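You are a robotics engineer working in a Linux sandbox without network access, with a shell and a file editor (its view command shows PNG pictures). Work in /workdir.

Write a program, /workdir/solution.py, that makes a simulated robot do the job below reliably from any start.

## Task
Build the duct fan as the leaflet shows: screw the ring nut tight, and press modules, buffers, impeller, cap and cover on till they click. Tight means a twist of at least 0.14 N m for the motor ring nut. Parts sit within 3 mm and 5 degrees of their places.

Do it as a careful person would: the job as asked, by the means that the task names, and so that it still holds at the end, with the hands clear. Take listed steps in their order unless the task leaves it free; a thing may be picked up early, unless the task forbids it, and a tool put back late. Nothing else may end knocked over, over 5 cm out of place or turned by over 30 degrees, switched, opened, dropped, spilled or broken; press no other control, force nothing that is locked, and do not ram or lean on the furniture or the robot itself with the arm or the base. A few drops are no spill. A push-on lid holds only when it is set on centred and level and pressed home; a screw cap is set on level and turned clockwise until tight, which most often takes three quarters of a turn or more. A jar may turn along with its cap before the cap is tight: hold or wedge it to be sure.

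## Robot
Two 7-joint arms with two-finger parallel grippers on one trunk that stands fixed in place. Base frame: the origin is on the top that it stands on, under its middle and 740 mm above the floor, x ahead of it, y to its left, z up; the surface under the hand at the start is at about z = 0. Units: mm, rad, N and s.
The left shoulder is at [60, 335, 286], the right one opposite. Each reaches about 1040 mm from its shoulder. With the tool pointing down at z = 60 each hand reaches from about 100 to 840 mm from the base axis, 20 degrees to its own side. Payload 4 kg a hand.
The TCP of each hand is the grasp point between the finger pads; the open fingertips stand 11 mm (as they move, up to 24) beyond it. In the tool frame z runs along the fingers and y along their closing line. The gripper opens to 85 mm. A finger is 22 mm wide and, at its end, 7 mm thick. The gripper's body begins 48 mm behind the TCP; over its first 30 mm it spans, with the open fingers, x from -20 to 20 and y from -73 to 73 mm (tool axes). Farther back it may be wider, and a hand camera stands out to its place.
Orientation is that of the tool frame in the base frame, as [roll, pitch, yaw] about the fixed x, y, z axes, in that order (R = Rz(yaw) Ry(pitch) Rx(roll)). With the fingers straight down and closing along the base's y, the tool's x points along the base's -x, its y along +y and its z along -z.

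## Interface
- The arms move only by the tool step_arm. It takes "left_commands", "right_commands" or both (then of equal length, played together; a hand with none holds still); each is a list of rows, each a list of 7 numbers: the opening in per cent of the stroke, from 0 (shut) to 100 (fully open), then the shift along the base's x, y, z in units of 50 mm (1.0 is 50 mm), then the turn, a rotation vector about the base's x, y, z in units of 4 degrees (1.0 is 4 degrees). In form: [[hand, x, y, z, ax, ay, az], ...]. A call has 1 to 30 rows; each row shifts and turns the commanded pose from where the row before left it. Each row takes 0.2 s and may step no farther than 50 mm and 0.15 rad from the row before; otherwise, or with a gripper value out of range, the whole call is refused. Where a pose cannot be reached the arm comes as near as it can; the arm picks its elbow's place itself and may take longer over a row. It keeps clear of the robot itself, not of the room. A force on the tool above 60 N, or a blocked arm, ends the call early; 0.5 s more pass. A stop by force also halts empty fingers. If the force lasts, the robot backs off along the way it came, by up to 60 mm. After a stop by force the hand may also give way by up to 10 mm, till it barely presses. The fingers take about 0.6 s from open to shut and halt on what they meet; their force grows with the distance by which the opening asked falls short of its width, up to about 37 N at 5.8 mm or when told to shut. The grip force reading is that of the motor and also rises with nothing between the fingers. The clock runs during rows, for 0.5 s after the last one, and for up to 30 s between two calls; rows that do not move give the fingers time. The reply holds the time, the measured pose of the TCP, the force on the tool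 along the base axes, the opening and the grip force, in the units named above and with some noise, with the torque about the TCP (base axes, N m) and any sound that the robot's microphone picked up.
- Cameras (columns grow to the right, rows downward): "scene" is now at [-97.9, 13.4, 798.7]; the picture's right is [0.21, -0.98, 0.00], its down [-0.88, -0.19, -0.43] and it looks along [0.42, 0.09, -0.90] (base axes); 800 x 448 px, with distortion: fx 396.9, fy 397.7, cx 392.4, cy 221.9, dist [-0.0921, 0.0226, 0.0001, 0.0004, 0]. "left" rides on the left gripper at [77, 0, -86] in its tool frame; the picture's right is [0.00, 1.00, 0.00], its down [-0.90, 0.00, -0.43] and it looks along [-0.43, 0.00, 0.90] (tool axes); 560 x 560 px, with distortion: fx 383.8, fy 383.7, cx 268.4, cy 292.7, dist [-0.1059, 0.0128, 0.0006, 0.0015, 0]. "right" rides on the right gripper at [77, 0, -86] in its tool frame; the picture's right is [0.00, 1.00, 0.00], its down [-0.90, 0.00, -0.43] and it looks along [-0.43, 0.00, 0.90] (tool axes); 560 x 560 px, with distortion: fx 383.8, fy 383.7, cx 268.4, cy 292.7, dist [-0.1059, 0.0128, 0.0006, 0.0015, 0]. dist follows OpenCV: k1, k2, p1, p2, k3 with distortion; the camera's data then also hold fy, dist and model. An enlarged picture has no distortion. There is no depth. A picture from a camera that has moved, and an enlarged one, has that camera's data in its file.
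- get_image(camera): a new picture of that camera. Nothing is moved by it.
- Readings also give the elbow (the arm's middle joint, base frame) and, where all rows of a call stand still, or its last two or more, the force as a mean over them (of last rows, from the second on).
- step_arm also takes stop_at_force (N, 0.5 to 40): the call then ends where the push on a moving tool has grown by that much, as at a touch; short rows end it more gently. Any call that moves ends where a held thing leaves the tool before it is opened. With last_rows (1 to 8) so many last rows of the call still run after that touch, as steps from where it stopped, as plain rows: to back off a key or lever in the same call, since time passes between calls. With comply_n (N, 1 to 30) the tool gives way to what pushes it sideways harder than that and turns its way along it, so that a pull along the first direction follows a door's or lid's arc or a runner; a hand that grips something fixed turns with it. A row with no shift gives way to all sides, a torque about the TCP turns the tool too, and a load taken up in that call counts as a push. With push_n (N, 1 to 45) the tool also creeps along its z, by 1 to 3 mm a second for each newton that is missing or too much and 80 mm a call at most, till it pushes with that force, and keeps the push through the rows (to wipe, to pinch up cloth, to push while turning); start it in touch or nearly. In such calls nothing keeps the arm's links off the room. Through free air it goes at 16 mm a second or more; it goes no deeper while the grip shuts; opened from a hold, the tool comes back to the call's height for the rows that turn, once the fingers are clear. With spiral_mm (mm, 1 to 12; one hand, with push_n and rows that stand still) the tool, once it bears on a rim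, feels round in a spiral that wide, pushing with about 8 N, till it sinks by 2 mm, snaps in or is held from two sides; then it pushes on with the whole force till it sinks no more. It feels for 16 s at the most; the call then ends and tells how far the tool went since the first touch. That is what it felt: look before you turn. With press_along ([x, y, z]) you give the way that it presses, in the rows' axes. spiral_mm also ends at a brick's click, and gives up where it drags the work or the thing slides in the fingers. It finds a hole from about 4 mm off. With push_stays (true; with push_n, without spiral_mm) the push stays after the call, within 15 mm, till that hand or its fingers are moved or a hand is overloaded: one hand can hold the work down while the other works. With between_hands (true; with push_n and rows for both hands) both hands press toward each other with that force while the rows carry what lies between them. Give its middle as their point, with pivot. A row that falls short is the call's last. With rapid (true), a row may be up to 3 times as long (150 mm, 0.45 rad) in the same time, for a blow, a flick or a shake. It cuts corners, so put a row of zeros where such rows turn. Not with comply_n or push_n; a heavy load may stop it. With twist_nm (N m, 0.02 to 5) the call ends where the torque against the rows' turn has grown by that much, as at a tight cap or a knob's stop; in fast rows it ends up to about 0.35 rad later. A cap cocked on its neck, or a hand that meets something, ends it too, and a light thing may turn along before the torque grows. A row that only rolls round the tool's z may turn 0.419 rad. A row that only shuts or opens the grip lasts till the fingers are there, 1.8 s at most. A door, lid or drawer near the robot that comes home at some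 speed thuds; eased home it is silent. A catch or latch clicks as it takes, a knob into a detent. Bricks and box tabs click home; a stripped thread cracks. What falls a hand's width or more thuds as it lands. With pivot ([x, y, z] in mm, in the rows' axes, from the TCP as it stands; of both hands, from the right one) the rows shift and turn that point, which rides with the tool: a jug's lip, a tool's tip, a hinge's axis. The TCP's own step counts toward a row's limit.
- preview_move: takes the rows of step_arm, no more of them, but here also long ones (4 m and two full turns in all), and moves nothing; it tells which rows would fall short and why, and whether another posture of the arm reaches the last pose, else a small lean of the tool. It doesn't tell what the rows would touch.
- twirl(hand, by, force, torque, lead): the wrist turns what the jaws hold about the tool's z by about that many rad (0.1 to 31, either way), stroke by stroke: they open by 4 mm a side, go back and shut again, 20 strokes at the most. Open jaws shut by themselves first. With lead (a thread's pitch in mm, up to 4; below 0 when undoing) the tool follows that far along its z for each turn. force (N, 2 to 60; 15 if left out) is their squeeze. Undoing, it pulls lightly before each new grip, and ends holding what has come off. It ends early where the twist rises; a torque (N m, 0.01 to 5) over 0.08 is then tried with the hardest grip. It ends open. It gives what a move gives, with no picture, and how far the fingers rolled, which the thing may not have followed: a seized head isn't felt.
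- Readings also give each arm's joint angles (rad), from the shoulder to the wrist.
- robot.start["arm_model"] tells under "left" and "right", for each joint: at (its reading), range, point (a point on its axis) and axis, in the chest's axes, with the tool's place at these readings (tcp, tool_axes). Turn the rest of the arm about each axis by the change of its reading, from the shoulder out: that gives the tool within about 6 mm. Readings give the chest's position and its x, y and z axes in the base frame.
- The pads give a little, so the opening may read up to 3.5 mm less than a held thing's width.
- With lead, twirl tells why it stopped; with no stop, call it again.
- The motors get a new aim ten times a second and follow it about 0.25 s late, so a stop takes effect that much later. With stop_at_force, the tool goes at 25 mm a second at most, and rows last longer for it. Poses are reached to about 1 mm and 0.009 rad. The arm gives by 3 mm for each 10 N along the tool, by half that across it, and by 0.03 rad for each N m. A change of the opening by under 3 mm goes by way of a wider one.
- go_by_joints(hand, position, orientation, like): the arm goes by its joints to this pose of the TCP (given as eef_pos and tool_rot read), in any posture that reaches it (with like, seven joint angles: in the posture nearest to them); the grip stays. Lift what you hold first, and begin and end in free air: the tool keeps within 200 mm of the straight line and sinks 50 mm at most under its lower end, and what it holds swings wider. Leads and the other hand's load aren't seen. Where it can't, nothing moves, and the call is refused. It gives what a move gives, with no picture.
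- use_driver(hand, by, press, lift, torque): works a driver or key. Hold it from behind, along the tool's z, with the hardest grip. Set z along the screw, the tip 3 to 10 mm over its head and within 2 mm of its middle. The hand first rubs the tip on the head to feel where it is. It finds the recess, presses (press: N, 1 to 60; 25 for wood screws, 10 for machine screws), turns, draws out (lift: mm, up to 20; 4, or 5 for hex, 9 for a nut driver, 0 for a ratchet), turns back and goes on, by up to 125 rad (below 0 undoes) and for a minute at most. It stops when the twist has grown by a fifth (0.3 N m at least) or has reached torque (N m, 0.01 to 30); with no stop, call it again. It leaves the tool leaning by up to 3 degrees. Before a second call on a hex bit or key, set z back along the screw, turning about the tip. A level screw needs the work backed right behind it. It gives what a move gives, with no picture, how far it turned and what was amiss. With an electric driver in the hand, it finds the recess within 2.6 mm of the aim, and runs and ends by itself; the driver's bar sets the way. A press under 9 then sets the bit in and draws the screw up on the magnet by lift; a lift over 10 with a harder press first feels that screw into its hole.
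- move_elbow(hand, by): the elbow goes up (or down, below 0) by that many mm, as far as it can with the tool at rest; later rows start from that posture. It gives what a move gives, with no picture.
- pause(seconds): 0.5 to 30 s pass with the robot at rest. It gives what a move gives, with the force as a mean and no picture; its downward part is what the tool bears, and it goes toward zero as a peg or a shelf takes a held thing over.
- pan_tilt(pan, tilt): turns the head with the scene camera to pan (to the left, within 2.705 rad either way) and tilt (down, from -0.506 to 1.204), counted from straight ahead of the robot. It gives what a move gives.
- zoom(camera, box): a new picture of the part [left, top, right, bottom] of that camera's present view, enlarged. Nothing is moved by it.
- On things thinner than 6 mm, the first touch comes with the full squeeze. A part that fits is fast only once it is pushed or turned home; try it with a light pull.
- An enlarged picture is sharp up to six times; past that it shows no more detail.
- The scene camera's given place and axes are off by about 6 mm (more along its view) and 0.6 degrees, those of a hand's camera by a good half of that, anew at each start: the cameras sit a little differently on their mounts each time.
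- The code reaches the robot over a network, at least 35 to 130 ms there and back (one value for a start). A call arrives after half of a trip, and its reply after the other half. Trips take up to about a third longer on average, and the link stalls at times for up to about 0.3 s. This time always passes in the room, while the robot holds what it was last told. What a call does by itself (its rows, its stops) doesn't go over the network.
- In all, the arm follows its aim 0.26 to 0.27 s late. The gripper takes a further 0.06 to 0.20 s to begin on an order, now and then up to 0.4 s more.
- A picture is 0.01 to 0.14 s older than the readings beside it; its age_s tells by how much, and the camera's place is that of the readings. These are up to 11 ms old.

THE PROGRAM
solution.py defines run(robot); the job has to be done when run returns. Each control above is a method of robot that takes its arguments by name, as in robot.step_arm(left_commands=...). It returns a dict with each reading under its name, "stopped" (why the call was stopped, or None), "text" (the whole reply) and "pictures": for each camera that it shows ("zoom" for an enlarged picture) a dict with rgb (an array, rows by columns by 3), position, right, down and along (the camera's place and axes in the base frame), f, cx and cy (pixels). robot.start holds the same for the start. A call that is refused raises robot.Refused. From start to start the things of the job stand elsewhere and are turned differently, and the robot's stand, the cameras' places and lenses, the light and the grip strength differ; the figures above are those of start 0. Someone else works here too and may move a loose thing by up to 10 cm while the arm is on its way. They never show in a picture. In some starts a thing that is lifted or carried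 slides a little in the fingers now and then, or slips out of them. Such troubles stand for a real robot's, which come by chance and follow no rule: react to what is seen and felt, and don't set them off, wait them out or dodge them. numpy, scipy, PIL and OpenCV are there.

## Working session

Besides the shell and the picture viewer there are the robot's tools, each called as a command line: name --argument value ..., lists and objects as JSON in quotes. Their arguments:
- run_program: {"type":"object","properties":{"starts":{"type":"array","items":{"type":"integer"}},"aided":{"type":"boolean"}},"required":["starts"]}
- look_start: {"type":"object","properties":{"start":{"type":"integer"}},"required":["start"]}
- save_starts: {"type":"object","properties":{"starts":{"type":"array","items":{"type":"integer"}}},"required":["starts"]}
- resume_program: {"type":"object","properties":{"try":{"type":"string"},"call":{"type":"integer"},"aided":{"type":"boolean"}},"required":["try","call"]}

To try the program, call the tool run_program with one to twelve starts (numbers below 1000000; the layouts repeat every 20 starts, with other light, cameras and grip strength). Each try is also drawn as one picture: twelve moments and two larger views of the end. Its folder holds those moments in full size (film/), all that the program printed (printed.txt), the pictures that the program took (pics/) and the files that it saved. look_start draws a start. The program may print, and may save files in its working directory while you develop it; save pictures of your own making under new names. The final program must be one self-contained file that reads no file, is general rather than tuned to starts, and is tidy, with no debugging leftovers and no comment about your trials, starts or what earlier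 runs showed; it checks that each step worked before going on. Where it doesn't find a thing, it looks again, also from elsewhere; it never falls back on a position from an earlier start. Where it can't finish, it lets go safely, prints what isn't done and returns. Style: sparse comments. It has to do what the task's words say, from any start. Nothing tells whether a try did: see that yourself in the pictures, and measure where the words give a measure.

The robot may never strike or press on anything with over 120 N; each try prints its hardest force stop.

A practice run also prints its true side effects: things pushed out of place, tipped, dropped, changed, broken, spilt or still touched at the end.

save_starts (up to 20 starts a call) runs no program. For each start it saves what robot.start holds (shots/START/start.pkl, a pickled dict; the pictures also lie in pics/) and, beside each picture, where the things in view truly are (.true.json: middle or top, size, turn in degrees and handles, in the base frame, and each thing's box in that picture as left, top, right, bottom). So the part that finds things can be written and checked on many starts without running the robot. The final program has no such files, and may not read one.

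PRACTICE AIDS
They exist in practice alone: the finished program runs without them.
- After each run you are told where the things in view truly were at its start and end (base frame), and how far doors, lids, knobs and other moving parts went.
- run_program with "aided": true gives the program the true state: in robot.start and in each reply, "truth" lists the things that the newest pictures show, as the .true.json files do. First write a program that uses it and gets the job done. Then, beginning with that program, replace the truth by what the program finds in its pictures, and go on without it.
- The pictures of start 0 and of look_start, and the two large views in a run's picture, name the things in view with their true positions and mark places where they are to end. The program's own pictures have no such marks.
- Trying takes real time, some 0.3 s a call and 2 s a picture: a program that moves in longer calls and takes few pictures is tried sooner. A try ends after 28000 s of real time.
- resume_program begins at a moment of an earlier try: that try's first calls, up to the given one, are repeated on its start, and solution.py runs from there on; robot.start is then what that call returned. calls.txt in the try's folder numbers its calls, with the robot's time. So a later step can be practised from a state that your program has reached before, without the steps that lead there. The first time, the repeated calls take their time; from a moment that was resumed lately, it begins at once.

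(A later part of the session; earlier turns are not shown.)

```bash
cd /workdir; cat src/c_vision.py src/d_arm.py
```

```text
# ---------------------------------------------------------------- pictures

def camera_pose(picture):
    return from_axes(picture['position'], [picture[axis] for axis in ('right', 'down', 'along')])


def ball(centre, radius):
    return centre + radius * np.vstack([outline(1.0, 8)[0], Z * 0.7, -Z * 0.7])


def sample(image, pixels):
    return cv2.remap(image, pixels.astype(np.float32), None, cv2.INTER_LINEAR, borderMode=cv2.BORDER_REPLICATE)


@lru_cache(16)
def blurred(view, sigma):
    return cv2.GaussianBlur(view.log, (0, 0), sigma)


class View:
    """A picture without distortion. The things in `screens` may hide what is looked at."""

    def __init__(self, rgb, pose, f, centre):
        self.rgb, self.pose, self.f, self.centre = rgb, pose, f, np.array(centre, float)
        self.log = np.log(rgb.astype(np.float32) + 14)
        self.screens = []

    def smooth(self, sigma):
        return blurred(self, 1.25 ** round(np.log(sigma) / np.log(1.25)))

    @property
    def eye(self):
        return place(self.pose)

    def project(self, points):
        seen = (points - self.eye) @ self.pose[:3, :3]
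        return self.centre + self.f * seen[..., :2] / seen[..., 2:]

    def ray(self, pixels):
        flat = (pixels - self.centre) / self.f
        return unit(flat @ self.pose[:3, :2].T + self.pose[:3, 2])

    def at_height(self, pixels, z):
        ray = self.ray(pixels)
        return self.eye + ray * ((z - self.eye[2]) / ray[..., 2])[..., None]

    def scale(self, point):
        """Pixels per mm at a point."""
        return self.f / dot(point - self.eye, self.pose[:3, 2])

    def holds(self, pixels):
        return ((pixels > 3) & (pixels < np.array(self.rgb.shape[1::-1]) - 4)).all(-1)

    def behind(self, things, points):
        """Which of the points are seen within the outline of one of the things."""
        mask = np.zeros(self.rgb.shape[:2], np.uint8)
        for shape, pose in things:
            for solid in shape.solids:
                corners = carry(pose, solid.corners())
                if self.scale(corners).min() > 0:
                    cv2.fillConvexPoly(mask, cv2.convexHull(self.project(corners).clip(-9999, 9999).astype(np.int32)), 1)
        return sample(mask, self.project(points)) > 0

    def edges(self, shape, poses):
        """For each pose: edge points, their pixels, the normals there, the side that is darker, and what is in sight."""
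        points, tangents, darker, shown = shape.edges(carry(inv(poses), self.eye[None])[:, 0])
        pixels = self.project(carry(poses, points))
        normals = unit(self.project(carry(poses, points + 0.1 * tangents)) - pixels)[..., ::-1] * [1, -1]
        polarity = np.sign(dot(self.project(carry(poses, points + 0.1 * darker)) - pixels, normals))
        return points, pixels, normals, polarity, shown & (self.scale(carry(poses, points)) > 0)

    def match(self, shape, poses, reach, grain=None):
        """How well the edges of each pose show in the picture when shifted by up to `reach` mm.

        Gives the scores by shift, and the shifts in pixels.
        """
        grain = grain or shape.radius / 22
        pitch = max(1.0, grain * self.scale(carry(poses[0], shape.middle)[0]))
        _, pixels, normals, polarity, shown = self.edges(shape, poses)
        shown &= self.holds(pixels)
        pixels = pixels.clip(0, self.rgb.shape[1::-1])
        span = int(np.ceil(reach * self.scale(carry(poses[0], shape.middle)[0]) / pitch))
        low = pixels.min((0, 1)) - (span + 2) * pitch
        cells = np.round((pixels - low) / pitch).astype(int)
        grid = low + pitch * np.stack(np.meshgrid(*map(np.arange, cells.max((0, 1)) + span + 3)), -1)
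        image = sample(self.smooth(max(0.6, 0.55 * pitch)), grid)
        down, right = np.gradient(image, axis=(0, 1))
        responses = np.empty((12, 3, *grid.shape[:2]), np.float32)
        for trio, a in zip(responses, np.arange(12) * np.pi / 12):
            across, along = right * np.cos(a) + down * np.sin(a), down * np.cos(a) - right * np.sin(a)
            strength = np.maximum(length(across) - 1.5 * length(along), 0) * self.holds(grid)
            strength = (0.5 * strength / (strength + 0.04) + 0.6 * strength / (strength + 0.25)).astype(np.float32)
            trio[:] = [cv2.GaussianBlur(strength * wanted, (0, 0), 0.8) for wanted in (1, across.sum(2) < 0, across.sum(2) > 0)]
        windows = np.lib.stride_tricks.sliding_window_view(responses, (2 * span + 1,) * 2, axis=(2, 3))
        turn = np.round(np.arctan2(normals[..., 1], normals[..., 0]) * 12 / np.pi).astype(int) % 24
        sides = (polarity * np.where(turn < 12, 1, -1)).astype(int)
        scores = [(windows[t[s] % 12, side[s], c[s, 1] - span, c[s, 0] - span].sum(0) - 0.1 * s.sum()) / len(s)
                  for t, side, c, s in zip(turn, sides, cells, shown)]
        shifts = np.stack(np.meshgrid(*[np.arange(-span, span + 1) * pitch] * 2), -1)
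        return np.reshape(scores, (len(poses), -1)), shifts.reshape(-1, 2)

    def nearest_edges(self, pixels, normals, polarity, reach, sigma):
        """How far along each normal the picture has an edge, and how clear it is."""
        t = np.arange(-int(2 * reach / sigma) - 3, int(2 * reach / sigma) + 4) * sigma / 2
        lines = pixels[:, None] + t[:, None] * normals[:, None]
        aside = normals[:, None, ::-1] * [1, -1] * 2 * sigma
        profile = sum(sample(self.smooth(sigma), lines + k * aside) for k in (-1, 0, 1)) / 3
        slope, t = profile[:, 4:] - profile[:, :-4], t[2:-2]
        strength = length(slope) * (polarity[:, None] * slope.sum(2) <= 0)
        before, middle, after = strength[:, :-2], strength[:, 1:-1], strength[:, 2:]
        peaks = middle * ((middle >= before) & (middle > after))
        best = np.arange(len(pixels)), np.argmax(peaks / (peaks + 0.25) * np.exp(-(t[1:-1] / reach) ** 2), axis=1)
        vertex = (before - after)[best] / (2 * (before - 2 * middle + after)[best] - 1e-9)
        return t[1:-1][best[1]] + np.clip(vertex, -1, 1) * sigma / 2, peaks[best] ** 2 / (peaks[best] ** 2 + 0.07 ** 2)


@dataclass
class Fit:
    pose: np.ndarray
    support: float
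    evidence: float


FREE = np.array([20, 20, 20, 0.5, 0.5, 0.5])
UPRIGHT = np.array([20, 20, 20, 0.002, 0.002, 0.5])
LEVEL = np.array([5, 5, 5, 0.01, 0.01, 0.01])


def fit(shape, pose, views, reaches, slack=FREE, axes=np.eye(4)):
    """Moves the pose until the shape's edges lie on those in the views, sought within each reach in turn.

    `slack` is how far the pose is expected to shift and turn, along and about the given axes.
    Several views may each be off by a little.
    """
    stiffness = np.r_[slack, np.full(2 * len(views), 0.25 if len(views) > 1 else 0.001)] ** -2.0
    moved = np.zeros(len(stiffness))
    free = [None] * len(views)
    for turn, reach in enumerate(reaches):
        middle = carry(pose, shape.middle)[0]
        normal_matrix, pull, agreement = np.diag(stiffness), -moved * stiffness, []
        for index, view in enumerate(views):
            points, pixels, normals, polarity, shown = (a[0] for a in view.edges(shape, pose[None]))
            points = carry(pose, points)
            if turn in (0, len(reaches) // 2):
                free[index] = ~hidden(view.screens, points, view.eye)
            use = shown & free[index] & view.holds(pixels)
            if use.sum() < 8:
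                continue
            points, pixels, normals, scale = points[use], pixels[use], normals[use], view.scale(middle)
            own = slice(6 + 2 * index, 8 + 2 * index)
            sigma = max(0.8, 0.12 * scale, reach * scale / 10)
            offset, clear = view.nearest_edges(pixels + moved[own] * scale, normals, polarity[use],
                                               max(2.0, reach * scale), sigma)
            weight = clear / (1 + (offset / max(0.8, 0.45 * reach * scale)) ** 2) ** 2
            shifts = np.stack([dot(view.project(points + 0.01 * a) - pixels, normals) for a in np.eye(3)], -1)
            shifts /= 0.01 * scale
            rates = np.zeros((len(points), len(moved)))
            rates[:, :6] = np.c_[shifts @ axes[:3, :3], np.cross(points - middle, shifts) @ axes[:3, :3]]
            rates[:, own] = normals
            trust = weight / (0.5 + 0.5 * reach) ** 2
            normal_matrix += rates.T @ (rates * trust[:, None])
            pull += rates.T @ (trust * offset / scale)
            agreement.append(weight)
            view.dbg = pixels + moved[own] * scale, weight, moved[own] * scale  # DEV
        step = np.linalg.solve(normal_matrix, pull)
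        moved += step
        pose = frame(middle + axes[:3, :3] @ step[:3], axes[:3, :3] @ step[3:6]) @ frame(-middle) @ pose
    agreement = np.concatenate([np.zeros(4), *agreement])
    return Fit(pose, agreement.mean(), (agreement - 0.3).sum())


def crossing(views, pixels, guess):
    """The point nearest to the rays through one pixel of each view; the guess gives what they leave open."""
    across = [np.eye(3) - np.outer(ray, ray) for ray in map(View.ray, views, pixels)]
    pull = sum(a @ (view.eye - guess) for a, view in zip(across, views))
    return guess + np.linalg.solve(sum(across) + 1e-3 * np.eye(3), pull)


def search(shape, poses, views, reach, tries, slack=FREE, grain=None, axes=np.eye(4)):
    """Fits the shape from the most promising of the poses, each sought within `reach` mm; best fit first."""
    middles = carry(poses, shape.middle)[:, 0]
    scores, seen = 0, []
    for view in views:
        by_shift, shifts = view.match(shape, poses, reach, grain)
        scores = scores + by_shift.max(1)
        seen.append(view.project(middles) + shifts[by_shift.argmax(1)])
    size = grain or shape.radius / 22
    fits = []
    for index in np.argsort(-scores)[:tries]:
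        pixels = [pixel[index] for pixel in seen]
        found = crossing(views, pixels, middles[index])
        reaches = np.geomspace(3.5 * size, 0.8, 9)
        fits.append(fit(shape, frame(found - middles[index]) @ poses[index], views, reaches, slack, axes))
    return sorted(fits, key=lambda f: -f.evidence)


def sight_housing(view, housing):
    """The housing as it appears in one view, sought widely."""
    nearer = frame(np.outer(np.arange(-21, 22, 3.5), unit(view.eye - carry(housing, HOUSING.middle)[0])))
    starts = products(nearer, housing, about(Z, np.array([-0.8, 0, 0.8]) * DEG))
    found = search(HOUSING, starts, [view], 26, 3, LEVEL * 2, 0.7)[0]
    return fit(HOUSING, found.pose, [view], [1.2, 1, 0.8, 0.6, 0.6], LEVEL)


def calibrate(sightings, housing):
    """From (view, apparent pose) pairs of the housing: the correction to the camera's mount, and the true pose."""
    marks = np.vstack([outline(80.0, 8)[0], 0 * Z]) + 72 * Z

    def unknowns(x):
        return frame(x[:3], x[3:6] / 1000), housing @ frame(x[6:9], Z * x[9] / 1000)

    def misfit(x):
        correction, pose = unknowns(x)
        errors = [view.project(carry(view.pose @ inv(view.pose @ correction) @ pose, marks))
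                  - view.project(carry(apparent, marks)) for view, apparent in sightings]
        return np.r_[np.ravel(errors), x[:6] / 15, x[8] / 1.5]

    return unknowns(least_squares(misfit, np.zeros(10), loss='soft_l1').x)


def postures(kind):
    """The ways a part may lie, in groups: upright, propped up, on a side, upside down."""
    yaws = spins(round(36 / kind.folds), 2 * np.pi / kind.folds) if kind.folds else np.eye(4)[None]
    if kind is COVER:
        return [yaws, products(yaws, about(X, np.pi))]
    groups = [yaws, products(frame(turn=outline(15 * DEG, 8)[0]), yaws)]
    if kind.keyed:
        groups += [products(yaws, about(axis, np.pi / 2)) for axis in (X, -X, Y, -Y)]
    elif kind.may_lie:
        groups += [products(spins(12, np.pi), about(axis, np.array([72, 90, 108]) * DEG))
                   for axis in ([Y] if kind.reversible else [Y, -Y])]
    return groups if kind.reversible else groups + [products(yaws, about(X, np.pi))]


def resting(shape, poses, spot):
    """The poses, moved so that the shape's middle is over the spot and its lowest point level with it."""
    middles = carry(poses, shape.middle)[..., 0, :]
    return raised(frame(spot - middles * [1, 1, 0]) @ poses, -lowest(poses, shape.corners))


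def recognise(kind, spot, views, reach, convincing):
    """The best fit of a part that lies near the spot, for each group of postures; the likeliest first."""
    upright, *others = (resting(kind.shape, group, spot) for group in postures(kind))
    fits = search(kind.shape, upright, views, reach, 3, UPRIGHT)[:1]
    if fits[0].support < convincing:
        fits += [search(kind.shape, group, views, reach, 3)[0] for group in others]
    recognise.dbg = list(fits)  # DEV
    return sorted(fits, key=lambda f: -f.evidence - (10 + 0.1 * abs(f.evidence)) * (f is fits[0]))


def floor_at(bench, points):
    """The height of the board or the table under the points."""
    return BOARD_TOP * (BOARD.distance(carry(inv(bench), points) * [1, 1, 0]) < 0)


def level_with(view, housing):
    """The housing's pose, moved along the line of sight to its proper height."""
    plate = view.at_height(view.project(carry(housing, Z * PLATE_TOP)[0]), PLATE_TOP)
    return frame(plate * [1, 1, 0], rotation_of(housing) * Z)


def find_housing(view):
    """Looks for the housing all over a picture of the table."""
    fits = [search(HOUSING, products(frame((x, y, 0)), about(Z, np.array([-3, 0, 3]) * DEG)), [view], 60, 1, LEVEL, 2)[0]
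            for x in (220, 320, 420) for y in range(-300, 301, 100)]
    return level_with(view, max(fits, key=lambda f: f.evidence).pose)


class Survey:
    """The table or the housing's top, pieced together from views in which the `screens` are left out."""
    PITCH = 2.0

    def __init__(self, views, bench, on_housing=False):
        self.views, self.bench, self.lift = views, bench, (PLATE_TOP - BOARD_TOP) * on_housing
        spans = ((-86, 86),) * 2 if on_housing else ((-60 - place(bench)[0], 465), (-650, 650))
        x, y = (centre + np.arange(*span, self.PITCH) for centre, span in zip(place(bench), spans))
        self.grid = np.stack(np.meshgrid(x, y, [12.0 + self.lift]), -1)[:, :, 0]
        on_board = floor_at(bench, self.grid)[..., None] > 0
        board = (0, 0, 0.47) if on_housing else (*COLOURS['board'][:2], 0)
        plain = np.where(on_board, board, [*COLOURS['wood'][:2], 0.16])
        self.colour, self.source = plain.copy(), np.full(plain.shape[:2], -1)
        margin = np.zeros(plain.shape[:2])
        for index, view in enumerate(views):
            pixels = view.project(self.grid)
            inside = np.minimum(pixels, view.rgb.shape[1::-1] - pixels).min(-1) - 3
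            inside *= (view.scale(self.grid) > 0) & ~view.behind(view.screens, self.grid)
            if (inside > 0).any():
                colour = sample(view.smooth(1.0), pixels) @ np.array([(1, -1, 0), (0, -1, 1), (1 / 3,) * 3]).T
                colour -= np.median((colour - plain)[inside > 0], axis=0)
                better = inside > margin
< truncated lines 293-359 >
...          pose = pose @ frame(point, np.outer(angle, axis)) @ frame(-point)
        return pose @ self.tool, np.stack(points, 1), np.stack(axes, 1)

    def inverse(self, poses):
        """The joint angles, and how far they stay from their limits (below 0 when out of reach)."""
        wrist = place(poses) - self.hand * poses[:, :3, 2]
        span = wrist - self.shoulder
        far = length(span)
        q = np.zeros((len(poses), 7))
        q[:, 0] = np.arctan2(span[:, 1], span[:, 0]) * self.axes[0, 2]
        q[:, 3] = np.arccos(np.clip((far ** 2 - self.upper ** 2 - self.fore ** 2) / (2 * self.upper * self.fore),
                                    -0.95, 0.98))
        q[:, 1] = np.arccos(span[:, 2] / far) - np.arcsin(np.clip(self.fore * np.sin(q[:, 3]) / far, -1, 1))
        q[:, 5] = 1
        used = [0, 1, 3]
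        for _ in range(4):
            _, points, axes = self.forward(q)
            rates = np.cross(axes[:, used], points[:, 5:6] - points[:, used])
            step = np.linalg.solve(rates @ rates.transpose(0, 2, 1) + 100 * np.eye(3),
                                   rates @ (wrist - points[:, 5])[..., None])
            q[:, used] += np.clip(step[..., 0], -0.5, 0.5)
        for joint, column in (4, 2), (5, 2), (6, 0):
            now, points, axes = self.forward(q)
            q[:, joint] += angle_about(axes[:, joint], now[:, :3, column], poses[:, :3, column])
        return q, np.where(length(points[:, 5] - wrist) < 3, self.margin(q), -1)

    def follow(self, angles, poses, steps=6):
        """The same for going straight on to the poses, which the robot does with the least motion of its joints."""
        q = angles.copy()
        for remaining in range(steps, 0, -1):
            now, points, axes = self.forward(q)
            rates = np.concatenate([np.cross(axes, place(now)[:, None] - points) / 300, axes], 2)
            way = np.c_[(place(poses) - place(now)) / 300, rotation_of(poses @ inv(now))] / remaining
            q += (rates @ np.linalg.solve(rates.transpose(0, 2, 1) @ rates + 1e-4 * np.eye(6), way[..., None]))[..., 0]
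        return q, np.where(length(place(self.forward(q)[0]) - place(poses)) < 6, self.margin(q), -1)

    def margin(self, angles):
        return (np.minimum(angles - self.limits[:, 0], self.limits[:, 1] - angles) - [0, 0, 0, 0, 0, 0, 0.2]).min(1)


class Link:
    """The robot and its latest readings; `latched` tells whether the last latch heard took or let go."""

    def __init__(self, robot):
        self.robot, self.state, self.latched = robot, dict(robot.start), False

    def call(self, name, **arguments):
        try:
            reply = getattr(self.robot, name)(**arguments)
        except self.robot.Refused as refusal:
            raise Blocked(f'{name} was refused: {refusal}') from None
        self.state.update(reply)
        for sound in re.findall('snap|click|pop', ' '.join(re.findall('heard:.*', reply['text']))):
            self.latched = sound != 'pop'
        return reply


class Camera:
    def __init__(self, link, name):
        self.link, self.name = link, name
        self.lens = link.state['pictures'][name]
        self.pose = camera_pose(self.lens)
        self.offset = self.correction = np.eye(4)

    def zoom(self, points):
        """An enlarged picture of the points. `pose` is where the robot says that the camera is."""
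        height, width = self.lens['rgb'].shape[:2]
        seen = carry(inv(self.offset @ self.pose @ self.correction), points)
        flat = np.clip(seen[:, :2] / np.maximum(seen[:, 2:], 1), -1.3, 1.3)
        pixels = flat * (1 + self.lens['dist'][0] * dot(flat, flat))[:, None] * self.lens['f']
        pixels += self.lens['cx'], self.lens['cy']
        size = np.array([width, height])
        half = size / 2 * np.clip((np.ptp(pixels, axis=0) / size).max(), 1 / 6, 1)
        middle = np.clip((pixels.min(0) + pixels.max(0)) / 2, half, size - half)
        box = np.r_[middle - half, middle + half].round().astype(int).tolist()
        picture = self.link.call('zoom', camera=self.name, box=box)['pictures']['zoom']
        self.pose = camera_pose(picture)
        return View(picture['rgb'], self.offset @ self.pose @ self.correction, picture['f'],
                    (picture['cx'], picture['cy']))


class Arm:
    def __init__(self, link, side, world):
        self.link, self.side, self.world = link, side, world
        self.chain = Chain(link.state['arm_model'][side], np.array(link.state['chest position']))
        self.camera = Camera(link, side)
        self.pose = self.aim = self.measured()
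        self.mount = inv(self.pose) @ self.camera.pose
        self.asked = 85.0
        self.load = None
        self.housing = None

    def read(self, name):
        return np.array(self.link.state[f'{self.side}_{name}'], float)

    def measured(self):
        return frame(self.read('eef_pos'), Rotation.from_euler('xyz', self.read('tool_rot')).as_rotvec())

    def move(self, aim, name, **arguments):
        """Makes a call that should leave the commanded pose at `aim`; tells whether it ran to its end."""
        stopped = self.link.call(name, **arguments)['stopped']
        self.pose = self.measured()
        astray = length(place(self.pose) - place(aim)) > 3 or length(rotation_of(self.pose @ inv(aim))) > 0.04
        self.aim = self.pose if stopped or astray or 'push_n' in arguments else aim
        if self.load and (self.read('opening') < max(2, self.load.width - 5) or 'left the tool' in str(stopped)):
            self.world.lose(self)
            raise Trouble('the part is not between the fingers')
        return not stopped

    @property
    def opening(self):
        return float(np.clip(self.read('opening').round(), 0, 85))

    def outline(self):
        """Points on the hand and on what it holds, in the tool frame."""
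        points = [hand(self.opening).corners]
        if self.load:
            points.append(carry(self.load.pose, self.load.kind.shape.corners))
        return np.vstack(points)

    def body(self):
        """The arm as it stands now, as things."""
        joints = self.chain.forward(self.read('joint angles')[None])[1][0]
        ends = [joints[1] * [1, 1, 0], *joints[1::2], place(self.pose) - 190 * self.pose[:3, 2]]
        links = [(Shape(Solid(52, -35, length(end - start) + 35)), pointing(start, end - start))
                 for start, end in zip(ends, ends[1:])]
        return links + [(hand(self.opening), self.pose)]

    def obstacles(self, *without):
        return self.world.obstacles(self, without)

    def room_for_links(self, angles):
        points = self.chain.forward(angles)[1]
        along = np.linspace(points[:, 3], points[:, 5], 5, axis=1)
        along = np.concatenate([along, (points[:, 1:2] + points[:, 3:4]) / 2], axis=1)
        return clearance(self.world.tall(self), along, 100.0).min(1) - 52

    def assess(self, poses, *onward):
        """Joint angles for the poses, and a cost of being there and going straight on; infinite where the arm can't."""
        states = [self.chain.inverse(poses)]
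        for further in onward:
            states.append(self.chain.follow(states[-1][0], further))
        cost = 0
        for angles, margin in states:
            room = self.room_for_links(angles)
            strain = 8 * np.maximum(0.4 - margin, 0) + np.maximum(25 - room, 0) / 10
            cost += np.where((margin > 0.03) & (room > 5), strain, np.inf)
        return states[0][0], cost

    def effort(self, angles):
        return abs(angles - self.read('joint angles')).max(1)

    def play(self, steps, **options):
        """Runs rows of (shift, turn); tells whether they ran to their end."""
        for batch in np.split(np.array(steps, float), range(30, len(steps), 30)):
            rows = np.c_[np.full(len(batch), min(self.asked / 0.85, 100)), batch / np.repeat([50, 4 * DEG], 3)]
            way = batch.sum(0)
            aim = frame(place(self.aim) + way[:3], way[3:]) @ frame(turn=rotation_of(self.aim))
            if not self.move(aim, 'step_arm', **{f'{self.side}_commands': rows.tolist()}, **options):
                return False
        return True

    def way_to(self, pose):
        return np.r_[place(pose) - place(self.aim), rotation_of(pose @ inv(self.aim))]

    def glide(self, pose):
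        way = self.way_to(pose)
        t = np.linspace(0, 1, 1 + int(np.ceil(max(2, length(way[:3]) / 22, length(way[3:]) / 0.075))))
        return self.play(np.outer(np.diff(t ** 3 * (10 - 15 * t + 6 * t * t)), way))

    def feel(self, pose, force, step=4.0):
        """Moves slowly towards the pose; tells whether it got there without a touch."""
        way = self.way_to(pose)
        count = int(np.ceil(max(1, length(way[:3]) / step, length(way[3:]) / 0.04)))
        return self.play([way / count] * count, stop_at_force=force)

    def rest(self, rows, **options):
        return self.play(np.zeros((rows, 6)), **options)

    def open(self, width):
        width = min(width, 85.0)
        if width != self.asked:
            self.asked = width
            self.rest(1)

    def twirl(self, by, **options):
        """Turns the held thing along its thread; gives how far, and whether it then resisted."""
        self.move(self.aim, 'twirl', hand=self.side, by=by, lead=1.5 * np.sign(by), **options)
        self.aim, self.asked = self.pose, self.opening if by > 0 else 0
        return abs(self.link.state['fingers rolled']), 'twist' in str(self.link.state['stopped'])

    def rise(self, height=CLUTTER + 15):
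        """Goes straight up till the hand and its load are above a height."""
        missing = height - lowest(self.pose, self.outline())
        if missing > 3 and not self.glide(raised(self.aim, missing)):
            raise Trouble('the hand was stopped on its way up')

    def travel(self, goal, least_room=2):
        """Goes through free air to the pose, rising or drawing the arm in where the direct way is blocked."""
        start, here = self.read('joint angles'), self.pose
        end = self.chain.inverse(goal[None])[0][0]
        between = start + np.outer([0, 0.2, 0.8, 1], end - start)
        drawn_in = self.chain.forward(np.array([(q[0], 0.15, 0, 1.7, 0, np.pi - 1.85, q[6]) for q in between]))[0]
        stops = np.array([here, raised(here, 90), *drawn_in, raised(goal, 90), goal])
        angles, cost = self.assess(stops)
        angles[0] = start
        points, things = self.outline(), self.obstacles()

        @lru_cache(None)
        def room_on(first, second):
            path = np.linspace(angles[first], angles[second], 24)
            swept = carry(self.chain.forward(path)[0], points)
            room = np.minimum(clearance(things, swept).min(1), self.room_for_links(path) + 8)
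            heights = swept[..., 2].min(1)
            if np.isinf(cost[second]) or heights.min() < min(CLUTTER + 10, heights[0], heights[-1]) - 12:
                return -np.inf
            return np.inf if room.min() > room[0] - 1 and room[-1] > 5 else room.min()

        routes = [[0, *by_way_of, 7] for count in range(5) for by_way_of in combinations(range(1, 7), count)]
        route = next((route for margin in (20, 10, least_room) for route in routes
                      if all(room_on(*leg) > margin for leg in zip(route, route[1:]))), None)
        if route is None:
            raise Blocked('there is no free way')
        for stop, like in zip(stops[route][1:], angles[route][1:]):
            if not self.move(stop, 'go_by_joints', hand=self.side, position=place(stop).tolist(), like=like.tolist(),
                             orientation=Rotation.from_matrix(stop[:3, :3]).as_euler('xyz').tolist()):
                raise Trouble(f'the {self.side} arm was stopped on its way')

    def zoom(self, points):
        self.camera.pose = self.pose @ self.mount
        view = self.camera.zoom(points)
        self.pose = self.camera.pose @ inv(self.mount)
        view.screens = [(fingers(self.opening), self.pose)]
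        return view

    def zoom_on(self, shape, pose, margin):
        return self.zoom(np.vstack([carry(pose, shape.corners) + shift for shift in outline(float(margin), 4)[0]]))

    def approach(self, target, radius, earlier=(), distance=205, turned=0.0, slant=(0, 35 * DEG)):
        """Aims the camera at a ball round the target, from a side that the earlier views have not shown.

        The camera is also `turned` at least that far from each of them; `slant` bounds the
        angle between its line of sight and the vertical.
        """
        distance = max(distance, 3.3 * radius)
        aside = max(0.0, 0.5 - np.arcsin(radius / distance))
        aims = unit(np.array([(np.tan(a), -0.23, 1) for a in (-aside, 0, aside)]))
        aims = np.vstack([aims * distance * far for far in (1, 1.3, 1.7)])
        leans = frame(turn=np.array([0 * X, X, -X, Y, -Y, 1.7 * X, -1.7 * X]) * 20 * DEG)
        level = frame(target, Z * angle_about(Z, Y, self.pose[:3, 1]))
        cameras = products(level, spins(12), leans, DOWN, frame(turn=rotation_of(self.mount)), frame(-aims))
        poses, sight = cameras @ inv(self.mount), place(cameras) - target
        angles, cost = self.assess(poses)
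        cost += 0.7 * self.effort(angles) + 0.8 * lean(poses @ DOWN) + 3 * (length(sight) / distance - 1)
        cost += 10 * abs(angle_between(sight, Z) - np.clip(angle_between(sight, Z), *slant))
        for view in earlier:
            cost += 12 * np.maximum(33 * DEG - angle_between(sight, view.eye - target), 0)
            cost += 3 * np.maximum(turned - length(rotation_of(inv(view.pose) @ cameras)), 0)
        best = np.argsort(cost)[:250]
        poses, sight, cost = poses[best], sight[best], cost[best]
        things, body = self.obstacles(), carry(poses, self.outline())
        cost[(clearance(things, body).min(1) < 15) | (body[..., 2].min(1) < CLUTTER)] = np.inf
        around = target + outline(0.6 * radius, 6)[0]
        lines = around[:, None] + unit(sight)[:, None, None] * np.arange(radius, distance, 8)[:, None]
        cost += 4 * (clearance(things, lines, 2.0).min(2) < 0).mean(1)
        self.first_way(poses, cost)
        self.link.call('pause', seconds=0.5)
        return self

    def first_way(self, poses, cost):
        """Travels to the cheapest of the poses that it can get to, and gives its index."""
        best = [index for index in np.argsort(cost)[:12] if np.isfinite(cost[index])]
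        for least_room, index in product((2, -4, -10), best):
            try:
                self.travel(poses[index], least_room)
                return index
            except Blocked:
                continue
        raise Blocked(f'the {self.side} arm cannot get there')

    def park(self):
        if length(place(self.pose) - place(self.world.home(self))) > 30:
            self.rise()
            poses = self.world.home(self) @ spins(12)
            angles, cost = self.assess(poses)
            self.first_way(poses, cost + abs(angles[:, 6]) / 2 + self.effort(angles))
```

```bash
cd /workdir; sed -n 285,340p src/c_vision.py; sed -n 1,30p src/d_arm.py; cat src/e_world.py
```

```text
        for index, view in enumerate(views):
            pixels = view.project(self.grid)
            inside = np.minimum(pixels, view.rgb.shape[1::-1] - pixels).min(-1) - 3
            inside *= (view.scale(self.grid) > 0) & ~view.behind(view.screens, self.grid)
            if (inside > 0).any():
                colour = sample(view.smooth(1.0), pixels) @ np.array([(1, -1, 0), (0, -1, 1), (1 / 3,) * 3]).T
                colour -= np.median((colour - plain)[inside > 0], axis=0)
                better = inside > margin
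                self.colour[better], self.source[better], margin[better] = colour[better], index, inside[better]
        shaded = self.colour[..., 2] < -0.3
        off_board = BOARD.distance(carry(inv(bench), self.grid)) > 4
        misfits = {name: length(self.colour[..., :2] - tint[:2]) for name, tint in COLOURS.items()}
        misfits['board'] += 0.2 * shaded + off_board
        self.nearest = np.min(list(misfits.values()), axis=0)

    def strike_out(self, shape, pose):
        for index, view in enumerate(self.views):
            covered = cv2.dilate(view.behind([(shape, pose)], self.grid).astype(np.uint8), np.ones((7, 7)))
            self.source[(covered > 0) & (self.source == index)] = -1

    def patches(self, kind):
        """Yields where the part's colour is densest: the density, the spot on the floor, and the view."""
        *tint, darkest, brightest = COLOURS[kind.colour]
        shade = self.colour[..., 2]
        mask = (length(self.colour[..., :2] - tint) <= self.nearest) & (darkest < shade) & (shade < brightest)
        mask = cv2.morphologyEx((mask & (self.source >= 0)).astype(np.float32), cv2.MORPH_OPEN, np.ones((2, 2)))
        size = kind.shape.radius / self.PITCH
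        disc = cv2.getStructuringElement(cv2.MORPH_ELLIPSE, (2 * round(0.9 * size) + 1,) * 2)
        density = cv2.GaussianBlur(cv2.filter2D(mask, -1, disc / disc.sum()), (0, 0), size / 4)
        while density.max() > 0.07:
            cell = np.unravel_index(density.argmax(), density.shape)
            distance = length(self.grid - self.grid[cell])
            view = self.views[self.source.flat[np.argmin(np.where(self.source >= 0, distance, np.inf))]]
            spot = view.at_height(view.project(self.grid[cell]), self.lift + 5 + kind.shape.middle[2])
            yield density[cell], np.r_[spot[:2], self.lift + floor_at(self.bench, spot[None])], view
            density[distance < 1.3 * kind.shape.radius] = 0

    def find(self, kind, doubted, lenient):
        """The pose of the likeliest part of this kind, if any, other than the doubted ones."""
        plain = 0.78 if kind is BUFFER else 0.65 if self.lift else 0.5
        best, best_score = None, plain - 0.15 * lenient
        for density, spot, view in islice(self.patches(kind), 6 + len(doubted)):
            found = recognise(kind, spot, [view], 4 + 0.45 * kind.shape.radius, 0.45)[0]
            middle = carry(found.pose, kind.shape.middle)[0]
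            height = middle[2] - lowest(found.pose, kind.shape.corners)
            under = view.at_height(view.project(middle), spot[2] + height) - height * Z
            on_its_rim = kind in (NUT, RING) and abs(found.pose[2, 2]) < 0.5
            score = found.support + 0.4 * min(density, 0.5) - 0.25 * on_its_rim
            if score > best_score and all(length((under - part.middle)[:2]) > 20 for part in doubted if part.kind is kind):
                best, best_score = resting(kind.shape, found.pose, under), score
            if best_score > max(plain, 0.68):
                break
        self.dbg = best_score  # DEV
        return best


# ---------------------------------------------------------------- the robot

class Chain:
    """Kinematics of an arm with its elbow up."""

    def __init__(self, model, chest):
        self.zero, self.limits = np.array(model['at']), np.array(model['range'])
        self.points, self.axes = np.array(model['point']) + chest, unit(np.array(model['axis'], float))
        self.tool = from_axes(np.add(model['tcp'], chest), model['tool_axes'])
        self.shoulder = self.points[1]
        self.upper, self.fore, self.hand = length(np.diff([*self.points[1::2], place(self.tool)], axis=0))

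    def forward(self, angles):
        """The tool poses, and the points and axes of the joints."""
        pose, points, axes = np.tile(np.eye(4), (len(angles), 1, 1)), [], []
        for point, axis, angle in zip(self.points, self.axes, (angles - self.zero).T):
            points.append(carry(pose, point[None])[:, 0])
            axes.append(pose[:, :3, :3] @ axis)
            pose = pose @ frame(point, np.outer(angle, axis)) @ frame(-point)
        return pose @ self.tool, np.stack(points, 1), np.stack(axes, 1)

    def inverse(self, poses):
        """The joint angles, and how far they stay from their limits (below 0 when out of reach)."""
        wrist = place(poses) - self.hand * poses[:, :3, 2]
        span = wrist - self.shoulder
        far = length(span)
        q = np.zeros((len(poses), 7))
        q[:, 0] = np.arctan2(span[:, 1], span[:, 0]) * self.axes[0, 2]


# ---------------------------------------------------------------- the workplace

@dataclass(eq=False)
class Part:
    """Its pose is in the base frame while it lies loose, the tool's while it is held, the housing's once fitted."""
    kind: Kind
    pose: np.ndarray
    width: float = 0

    @property
    def middle(self):
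        return carry(self.pose, self.kind.shape.middle)[0]


class World:
    """What is known of where things are, and the ways of finding out."""

    def __init__(self, link):
        self.link = link
        self.bench = self.housing = None
        self.loose, self.fitted = [], []
        self.last_seen = None
        self.head = Camera(link, 'scene')
        self.arms = [Arm(link, side, self) for side in ('left', 'right')]

    def other(self, arm):
        return self.arms[arm is self.arms[0]]

    def home(self, arm):
        """A resting pose out of the cameras' and the other arm's way, with the upper arm upright."""
        shoulder = arm.chain.shoulder * [1, 1, 0]
        aside = np.sign(shoulder[1]) * 420 + place(self.bench)[1]
        way = unit(np.array([330, aside, 0]) - shoulder)
        return frame(shoulder + 320 * way + 390 * Z, Z * (np.arctan2(way[1], way[0]) + np.pi)) @ DOWN

    @property
    def pan(self):
        return about(Z, self.link.state['head pan, tilt'][0])

    @property
    def leaflet(self):
        return LEAFLET, self.bench @ LEAFLET_STAND

    def tall(self, arm):
        """What the links of the arm could meet, with the other arm parked."""
        other = self.other(arm)
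        tool = place(self.home(other))
        columns = Shape(Solid(50, 0, 760, at=other.chain.shoulder[:2]), Solid(50, 0, 340, at=arm.chain.shoulder[:2]),
                        Solid(100, tool[2] - 30, 760, at=tool[:2]))
        return [(columns, np.eye(4)), (POLE, self.pan), (WALLS, self.bench), self.leaflet]

    def assembly(self, housing):
        return [(HOUSING, housing)] + [(part.kind.shape, housing @ part.pose) for part in self.fitted]

    def scenery(self, without=()):
        """What stands on the table."""
        loose = [(part.kind.shape, part.pose) for part in self.loose if part not in without]
        return [(POLE_FOOT, self.pan), (CRADLE, self.bench), *self.assembly(self.housing), *loose]

    def obstacles(self, arm, without=()):
        return self.tall(arm) + [(BENCH, self.bench)] + self.scenery(without)

    def free_seats(self, kind):
        taken = [place(part.pose) for part in self.fitted if part.kind is kind]
        return [seat for seat in kind.seats if all(length(place(seat) - spot) > 5 for spot in taken)]

    def missing(self, kind):
        return len(self.free_seats(kind)) - sum(part.kind is kind for part in self.loose)

    def lose(self, arm):
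        """Takes the load to have fallen straight down."""
        kind, pose = arm.load.kind, arm.pose @ arm.load.pose
        self.last_seen, arm.load = carry(pose, kind.shape.middle)[0], None
        over_housing = abs(carry(inv(self.housing), self.last_seen)[0, :2]).max() < 86
        under = np.r_[self.last_seen[:2], kind.entry if over_housing else floor_at(self.bench, self.last_seen[None])]
        self.loose.append(Part(kind, resting(kind.shape, pose, under)))

    def turn_head(self, pan):
        self.link.call('pan_tilt', pan=pan, tilt=1.15)
        self.head.pose = camera_pose(self.link.call('get_image', camera='scene')['pictures']['scene'])

    def call_on(self, arm, spot):
        """Takes the other arm, and the head's bracket if it is near the spot, out of the way."""
        self.other(arm).park()
        bearing = np.arctan2(spot[1], spot[0])
        pan = bearing - np.sign(bearing if abs(bearing) > 0.3 else -arm.chain.shoulder[1]) * np.pi / 2
        if length(spot[:2]) < 190 and abs(pan - self.link.state['head pan, tilt'][0]) > 0.3:
            arm.park()
            self.link.call('pan_tilt', pan=pan, tilt=1.15)

    def find_housing(self):
        for pan in 0.0, 0.4, -0.4:
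            self.turn_head(pan)
            rough = find_housing(self.head.zoom(ball(330 * X, 450)))
            view = self.head.zoom(ball(place(rough) + PLATE_TOP * Z, 135))
            found = search(HOUSING, products(rough, about(Z, np.array([-1.5, 0, 1.5]) * DEG)), [view], 12, 2, LEVEL, 1)[0]
            if found.support > 0.35:
                self.bench = self.housing = level_with(view, found.pose)
                return
        raise Trouble('the housing is not found')

    def calibrate(self, arm):
        """Measures the hand camera's mount, and the housing as this arm has it."""
        plate = place(self.housing) + PLATE_TOP * Z
        self.call_on(arm, plate)
        views, sightings = [], []
        for distance, slant in 3 * [(420, (0, 0.3)), (210, (0, 0.6)), (330, (0.4, 0.7))]:
            arm.approach(plate, distance / 3.8, views[-4:], distance, 1.2, slant)
            views.append(arm.zoom(ball(plate, 110)))
            found = sight_housing(views[-1], self.housing)
            if found.support > 0.45:
                sightings.append((views[-1], found.pose))
            if len(sightings) == 6:
                break
        if len(sightings) < 4:
            raise Trouble('the housing is not seen clearly')
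        arm.camera.correction, seen = calibrate(sightings, self.housing)
        arm.camera.offset = frame(-place(seen) * Z)
        arm.housing = arm.camera.offset @ seen

    def prepare(self):
        self.find_housing()
        for arm in self.arms:
            self.calibrate(arm)
        centre = np.mean([place(arm.housing) for arm in self.arms], axis=0)
        self.head.offset = frame(centre - place(self.bench))
        self.bench = self.housing = frame(centre, rotation_of(self.arms[0].housing @ self.arms[1].housing) / 2)
        self.survey(ORDER)

    def screens(self):
        return self.scenery() + [self.leaflet] + self.arms[0].body() + self.arms[1].body()

    def collect(self, views, doubted, lenient):
        """Adds the missing parts that the views show, and gives the map of what they leave unseen."""
        for view in views:
            view.screens = self.screens()
        survey = Survey(views, self.bench)
        unseen = survey.source < 0
        for kind in IMPELLER, TERMINAL, HUMIDITY, TIMER, CAP, COVER, RING, NUT, MOTOR, BUFFER:
            for _ in range(self.missing(kind)):
                pose = survey.find(kind, doubted, lenient)
                if pose is None:
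                    break
                self.loose.append(Part(kind, pose))
                survey.strike_out(kind.shape, pose)
        return survey.grid, unseen | (survey.source < 0)

    def look_on_housing(self, kind, doubted, lenient):
        top = place(self.housing) + PLATE_TOP * Z
        view = self.with_nearer_arm(top, lambda arm: arm.approach(top, 100, slant=(0, 0.3)).zoom(ball(top, 125)))
        view.screens += [(part.kind.shape, self.housing @ part.pose) for part in self.fitted
                         if COLOURS[part.kind.colour][:2] == COLOURS[kind.colour][:2]]
        pose = Survey([view], self.bench, on_housing=True).find(kind, doubted, lenient)
        self.dbg6 = view, pose  # DEV
        if pose is not None:
            self.loose.append(Part(kind, pose))

    def survey(self, wanted, doubted=(), lenient=False):
        """Finds the loose parts anew from the head; the hands look where it cannot till the wanted ones are there."""
        for arm in self.arms:
            arm.park()
        self.turn_head(0.0)
        far, aside = place(self.bench)[:2] + [470, 0]
        tiles = [np.array([(x, aside + left + y, 0) for x in span for y in (-230, 230)])
                 for span in ((-40, 310), (270, far)) for left in (-440, 0, 440)]
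        earlier, self.loose = self.loose, []
        grid, unseen = self.collect([self.head.zoom(tile) for tile in tiles], doubted, lenient)
        for part in earlier:
            if self.missing(part.kind) and all(length(part.middle - other.middle) > 25 for other in self.loose):
                self.loose.insert(0, part)
        likely = np.exp(-(length(grid - place(self.bench)) / 420) ** 2) * (grid[..., 0] > 20)
        if self.last_seen is not None:
            likely += 2 * np.exp(-(length((grid - self.last_seen)[..., :2]) / 150) ** 2)
            if self.missing(wanted[0]) and length((self.last_seen - place(self.housing))[:2]) < 250:
                self.look_on_housing(wanted[0], doubted, lenient)
        solid = [self.leaflet, *self.scenery(), self.arms[0].body()[0], self.arms[1].body()[0]]
        likely *= np.where(unseen, 1, 0.05) * (clearance(solid, grid, 5.0) > 4)
        likely *= length((grid - place(self.bench))[..., :2]) > 86
        for _ in range(10):
            if not any(map(self.missing, wanted)):
                return
            spot = grid.reshape(-1, 3)[np.argmax(cv2.GaussianBlur(likely, (0, 0), 15) * (likely > 0))]
            likely *= np.where(length(grid - spot) < 40, 0.2, 1)
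            try:
                view = self.with_nearer_arm(spot, lambda arm: arm.approach(spot, 45, (), 330).zoom(ball(spot, 200)))
            except Blocked:
                continue
            likely *= np.where(self.collect([view], doubted, lenient)[1], 1, 0.02)

    def with_nearer_arm(self, spot, action):
        def awkwardness(arm):
            far = length((spot - arm.chain.shoulder)[:2])
            return abs(far - 380) + 3 * max(150 - far, 0)

        first, second = sorted(self.arms, key=awkwardness)
        try:
            self.call_on(first, spot)
            return action(first)
        except Blocked:
            self.call_on(second, spot)
            return action(second)

    def look_at(self, part):
        return self.with_nearer_arm(part.middle, lambda arm: self.inspect(part, arm))

    def inspect(self, part, arm):
        """Measures the part's pose from close by; tells whether it is there."""
        kind, views, radius = part.kind, [], min(part.kind.shape.radius + 18, 125)
        pose, reach = part.pose, np.clip(0.9 * kind.shape.radius, 18, 40)
        for slant in (0, 0.6), (0, 0.6), (0.6, 1.0), (0.6, 1.0):
            middle = carry(pose, kind.shape.middle)[0]
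            views.append(arm.approach(middle, radius, views, slant=slant).zoom(ball(middle, radius)))
            views[-1].screens += self.scenery([part])
            if len(views) % 2:
                continue
            under = np.r_[middle[:2], lowest(pose, kind.shape.corners)]
            found = recognise(kind, under, views, reach, 0.6)[0]
            if found.support < 0.48:
                found = max(found, search(kind.shape, pose[None], views, reach, 1)[0], key=lambda f: f.evidence)
            self.dbg = found, views  # DEV
            if found.support < 0.25:
                return False
            pose = found.pose
            if found.support > 0.48 and (lean(pose) < 25 * DEG or kind.reversible):
                break
        if found.support > 0.38:
            part.pose = self.settled(kind, pose)
        return found.support > 0.38

    def settled(self, kind, pose):
        """The pose, right way up if it may be, and exactly flat and on the floor if it is nearly so."""
        shape = kind.shape
        if kind.reversible and lean(pose) > np.pi / 2:
            pose = pose @ turned_over(shape)
        if not kind.folds and lean(pose) > 3 * DEG:
            pose = pose @ about(Z, angle_about(pose[:3, 2], pose[:3, 1], np.cross(Z, pose[:3, 2])))
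        faces = np.vstack([pose[:3, :3].T, -pose[:3, :3].T])
        up = faces[np.argmax(faces[:, 2])]
        middle, corners = carry(pose, shape.middle), carry(pose, shape.corners)
        foot = corners[corners[:, 2].argmin()]
        floor = floor_at(self.bench, middle if angle_between(up, Z) < 3 * DEG else foot[None])[0]
        if abs(foot[2] - floor) > 5:
            return pose
        if angle_between(up, Z) < 3 * DEG:
            pose = inv(pointing((0, 0, 0), up)) @ pose
        return resting(shape, pose, np.r_[middle[0, :2], floor])

    def measure_housing(self, arm, screens=()):
        """Refits the housing in a picture from where the hand is; tells whether that worked."""
        view = arm.zoom_on(HOUSING, arm.housing, 3)
        view.screens += [*self.assembly(arm.housing)[1:], *screens]
        found = search(HOUSING, arm.housing[None], [view], 3, 1, np.array([2, 2, 0.3, 0.001, 0.001, 0.01]), 0.4)[0]
        self.dbg = found, [view]  # DEV
        if found.support > 0.36 and found.evidence > 10:
            arm.housing = found.pose
            self.housing = frame(place(found.pose) * [1, 1, 0], rotation_of(found.pose) * Z)
            return True
        return False

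    def remeasure(self, arm):
        self.call_on(arm, place(self.housing))
        arm.approach(place(self.housing) + PLATE_TOP * Z, 50, (), 190, slant=(0.2, 0.4))
        self.measure_housing(arm)
```

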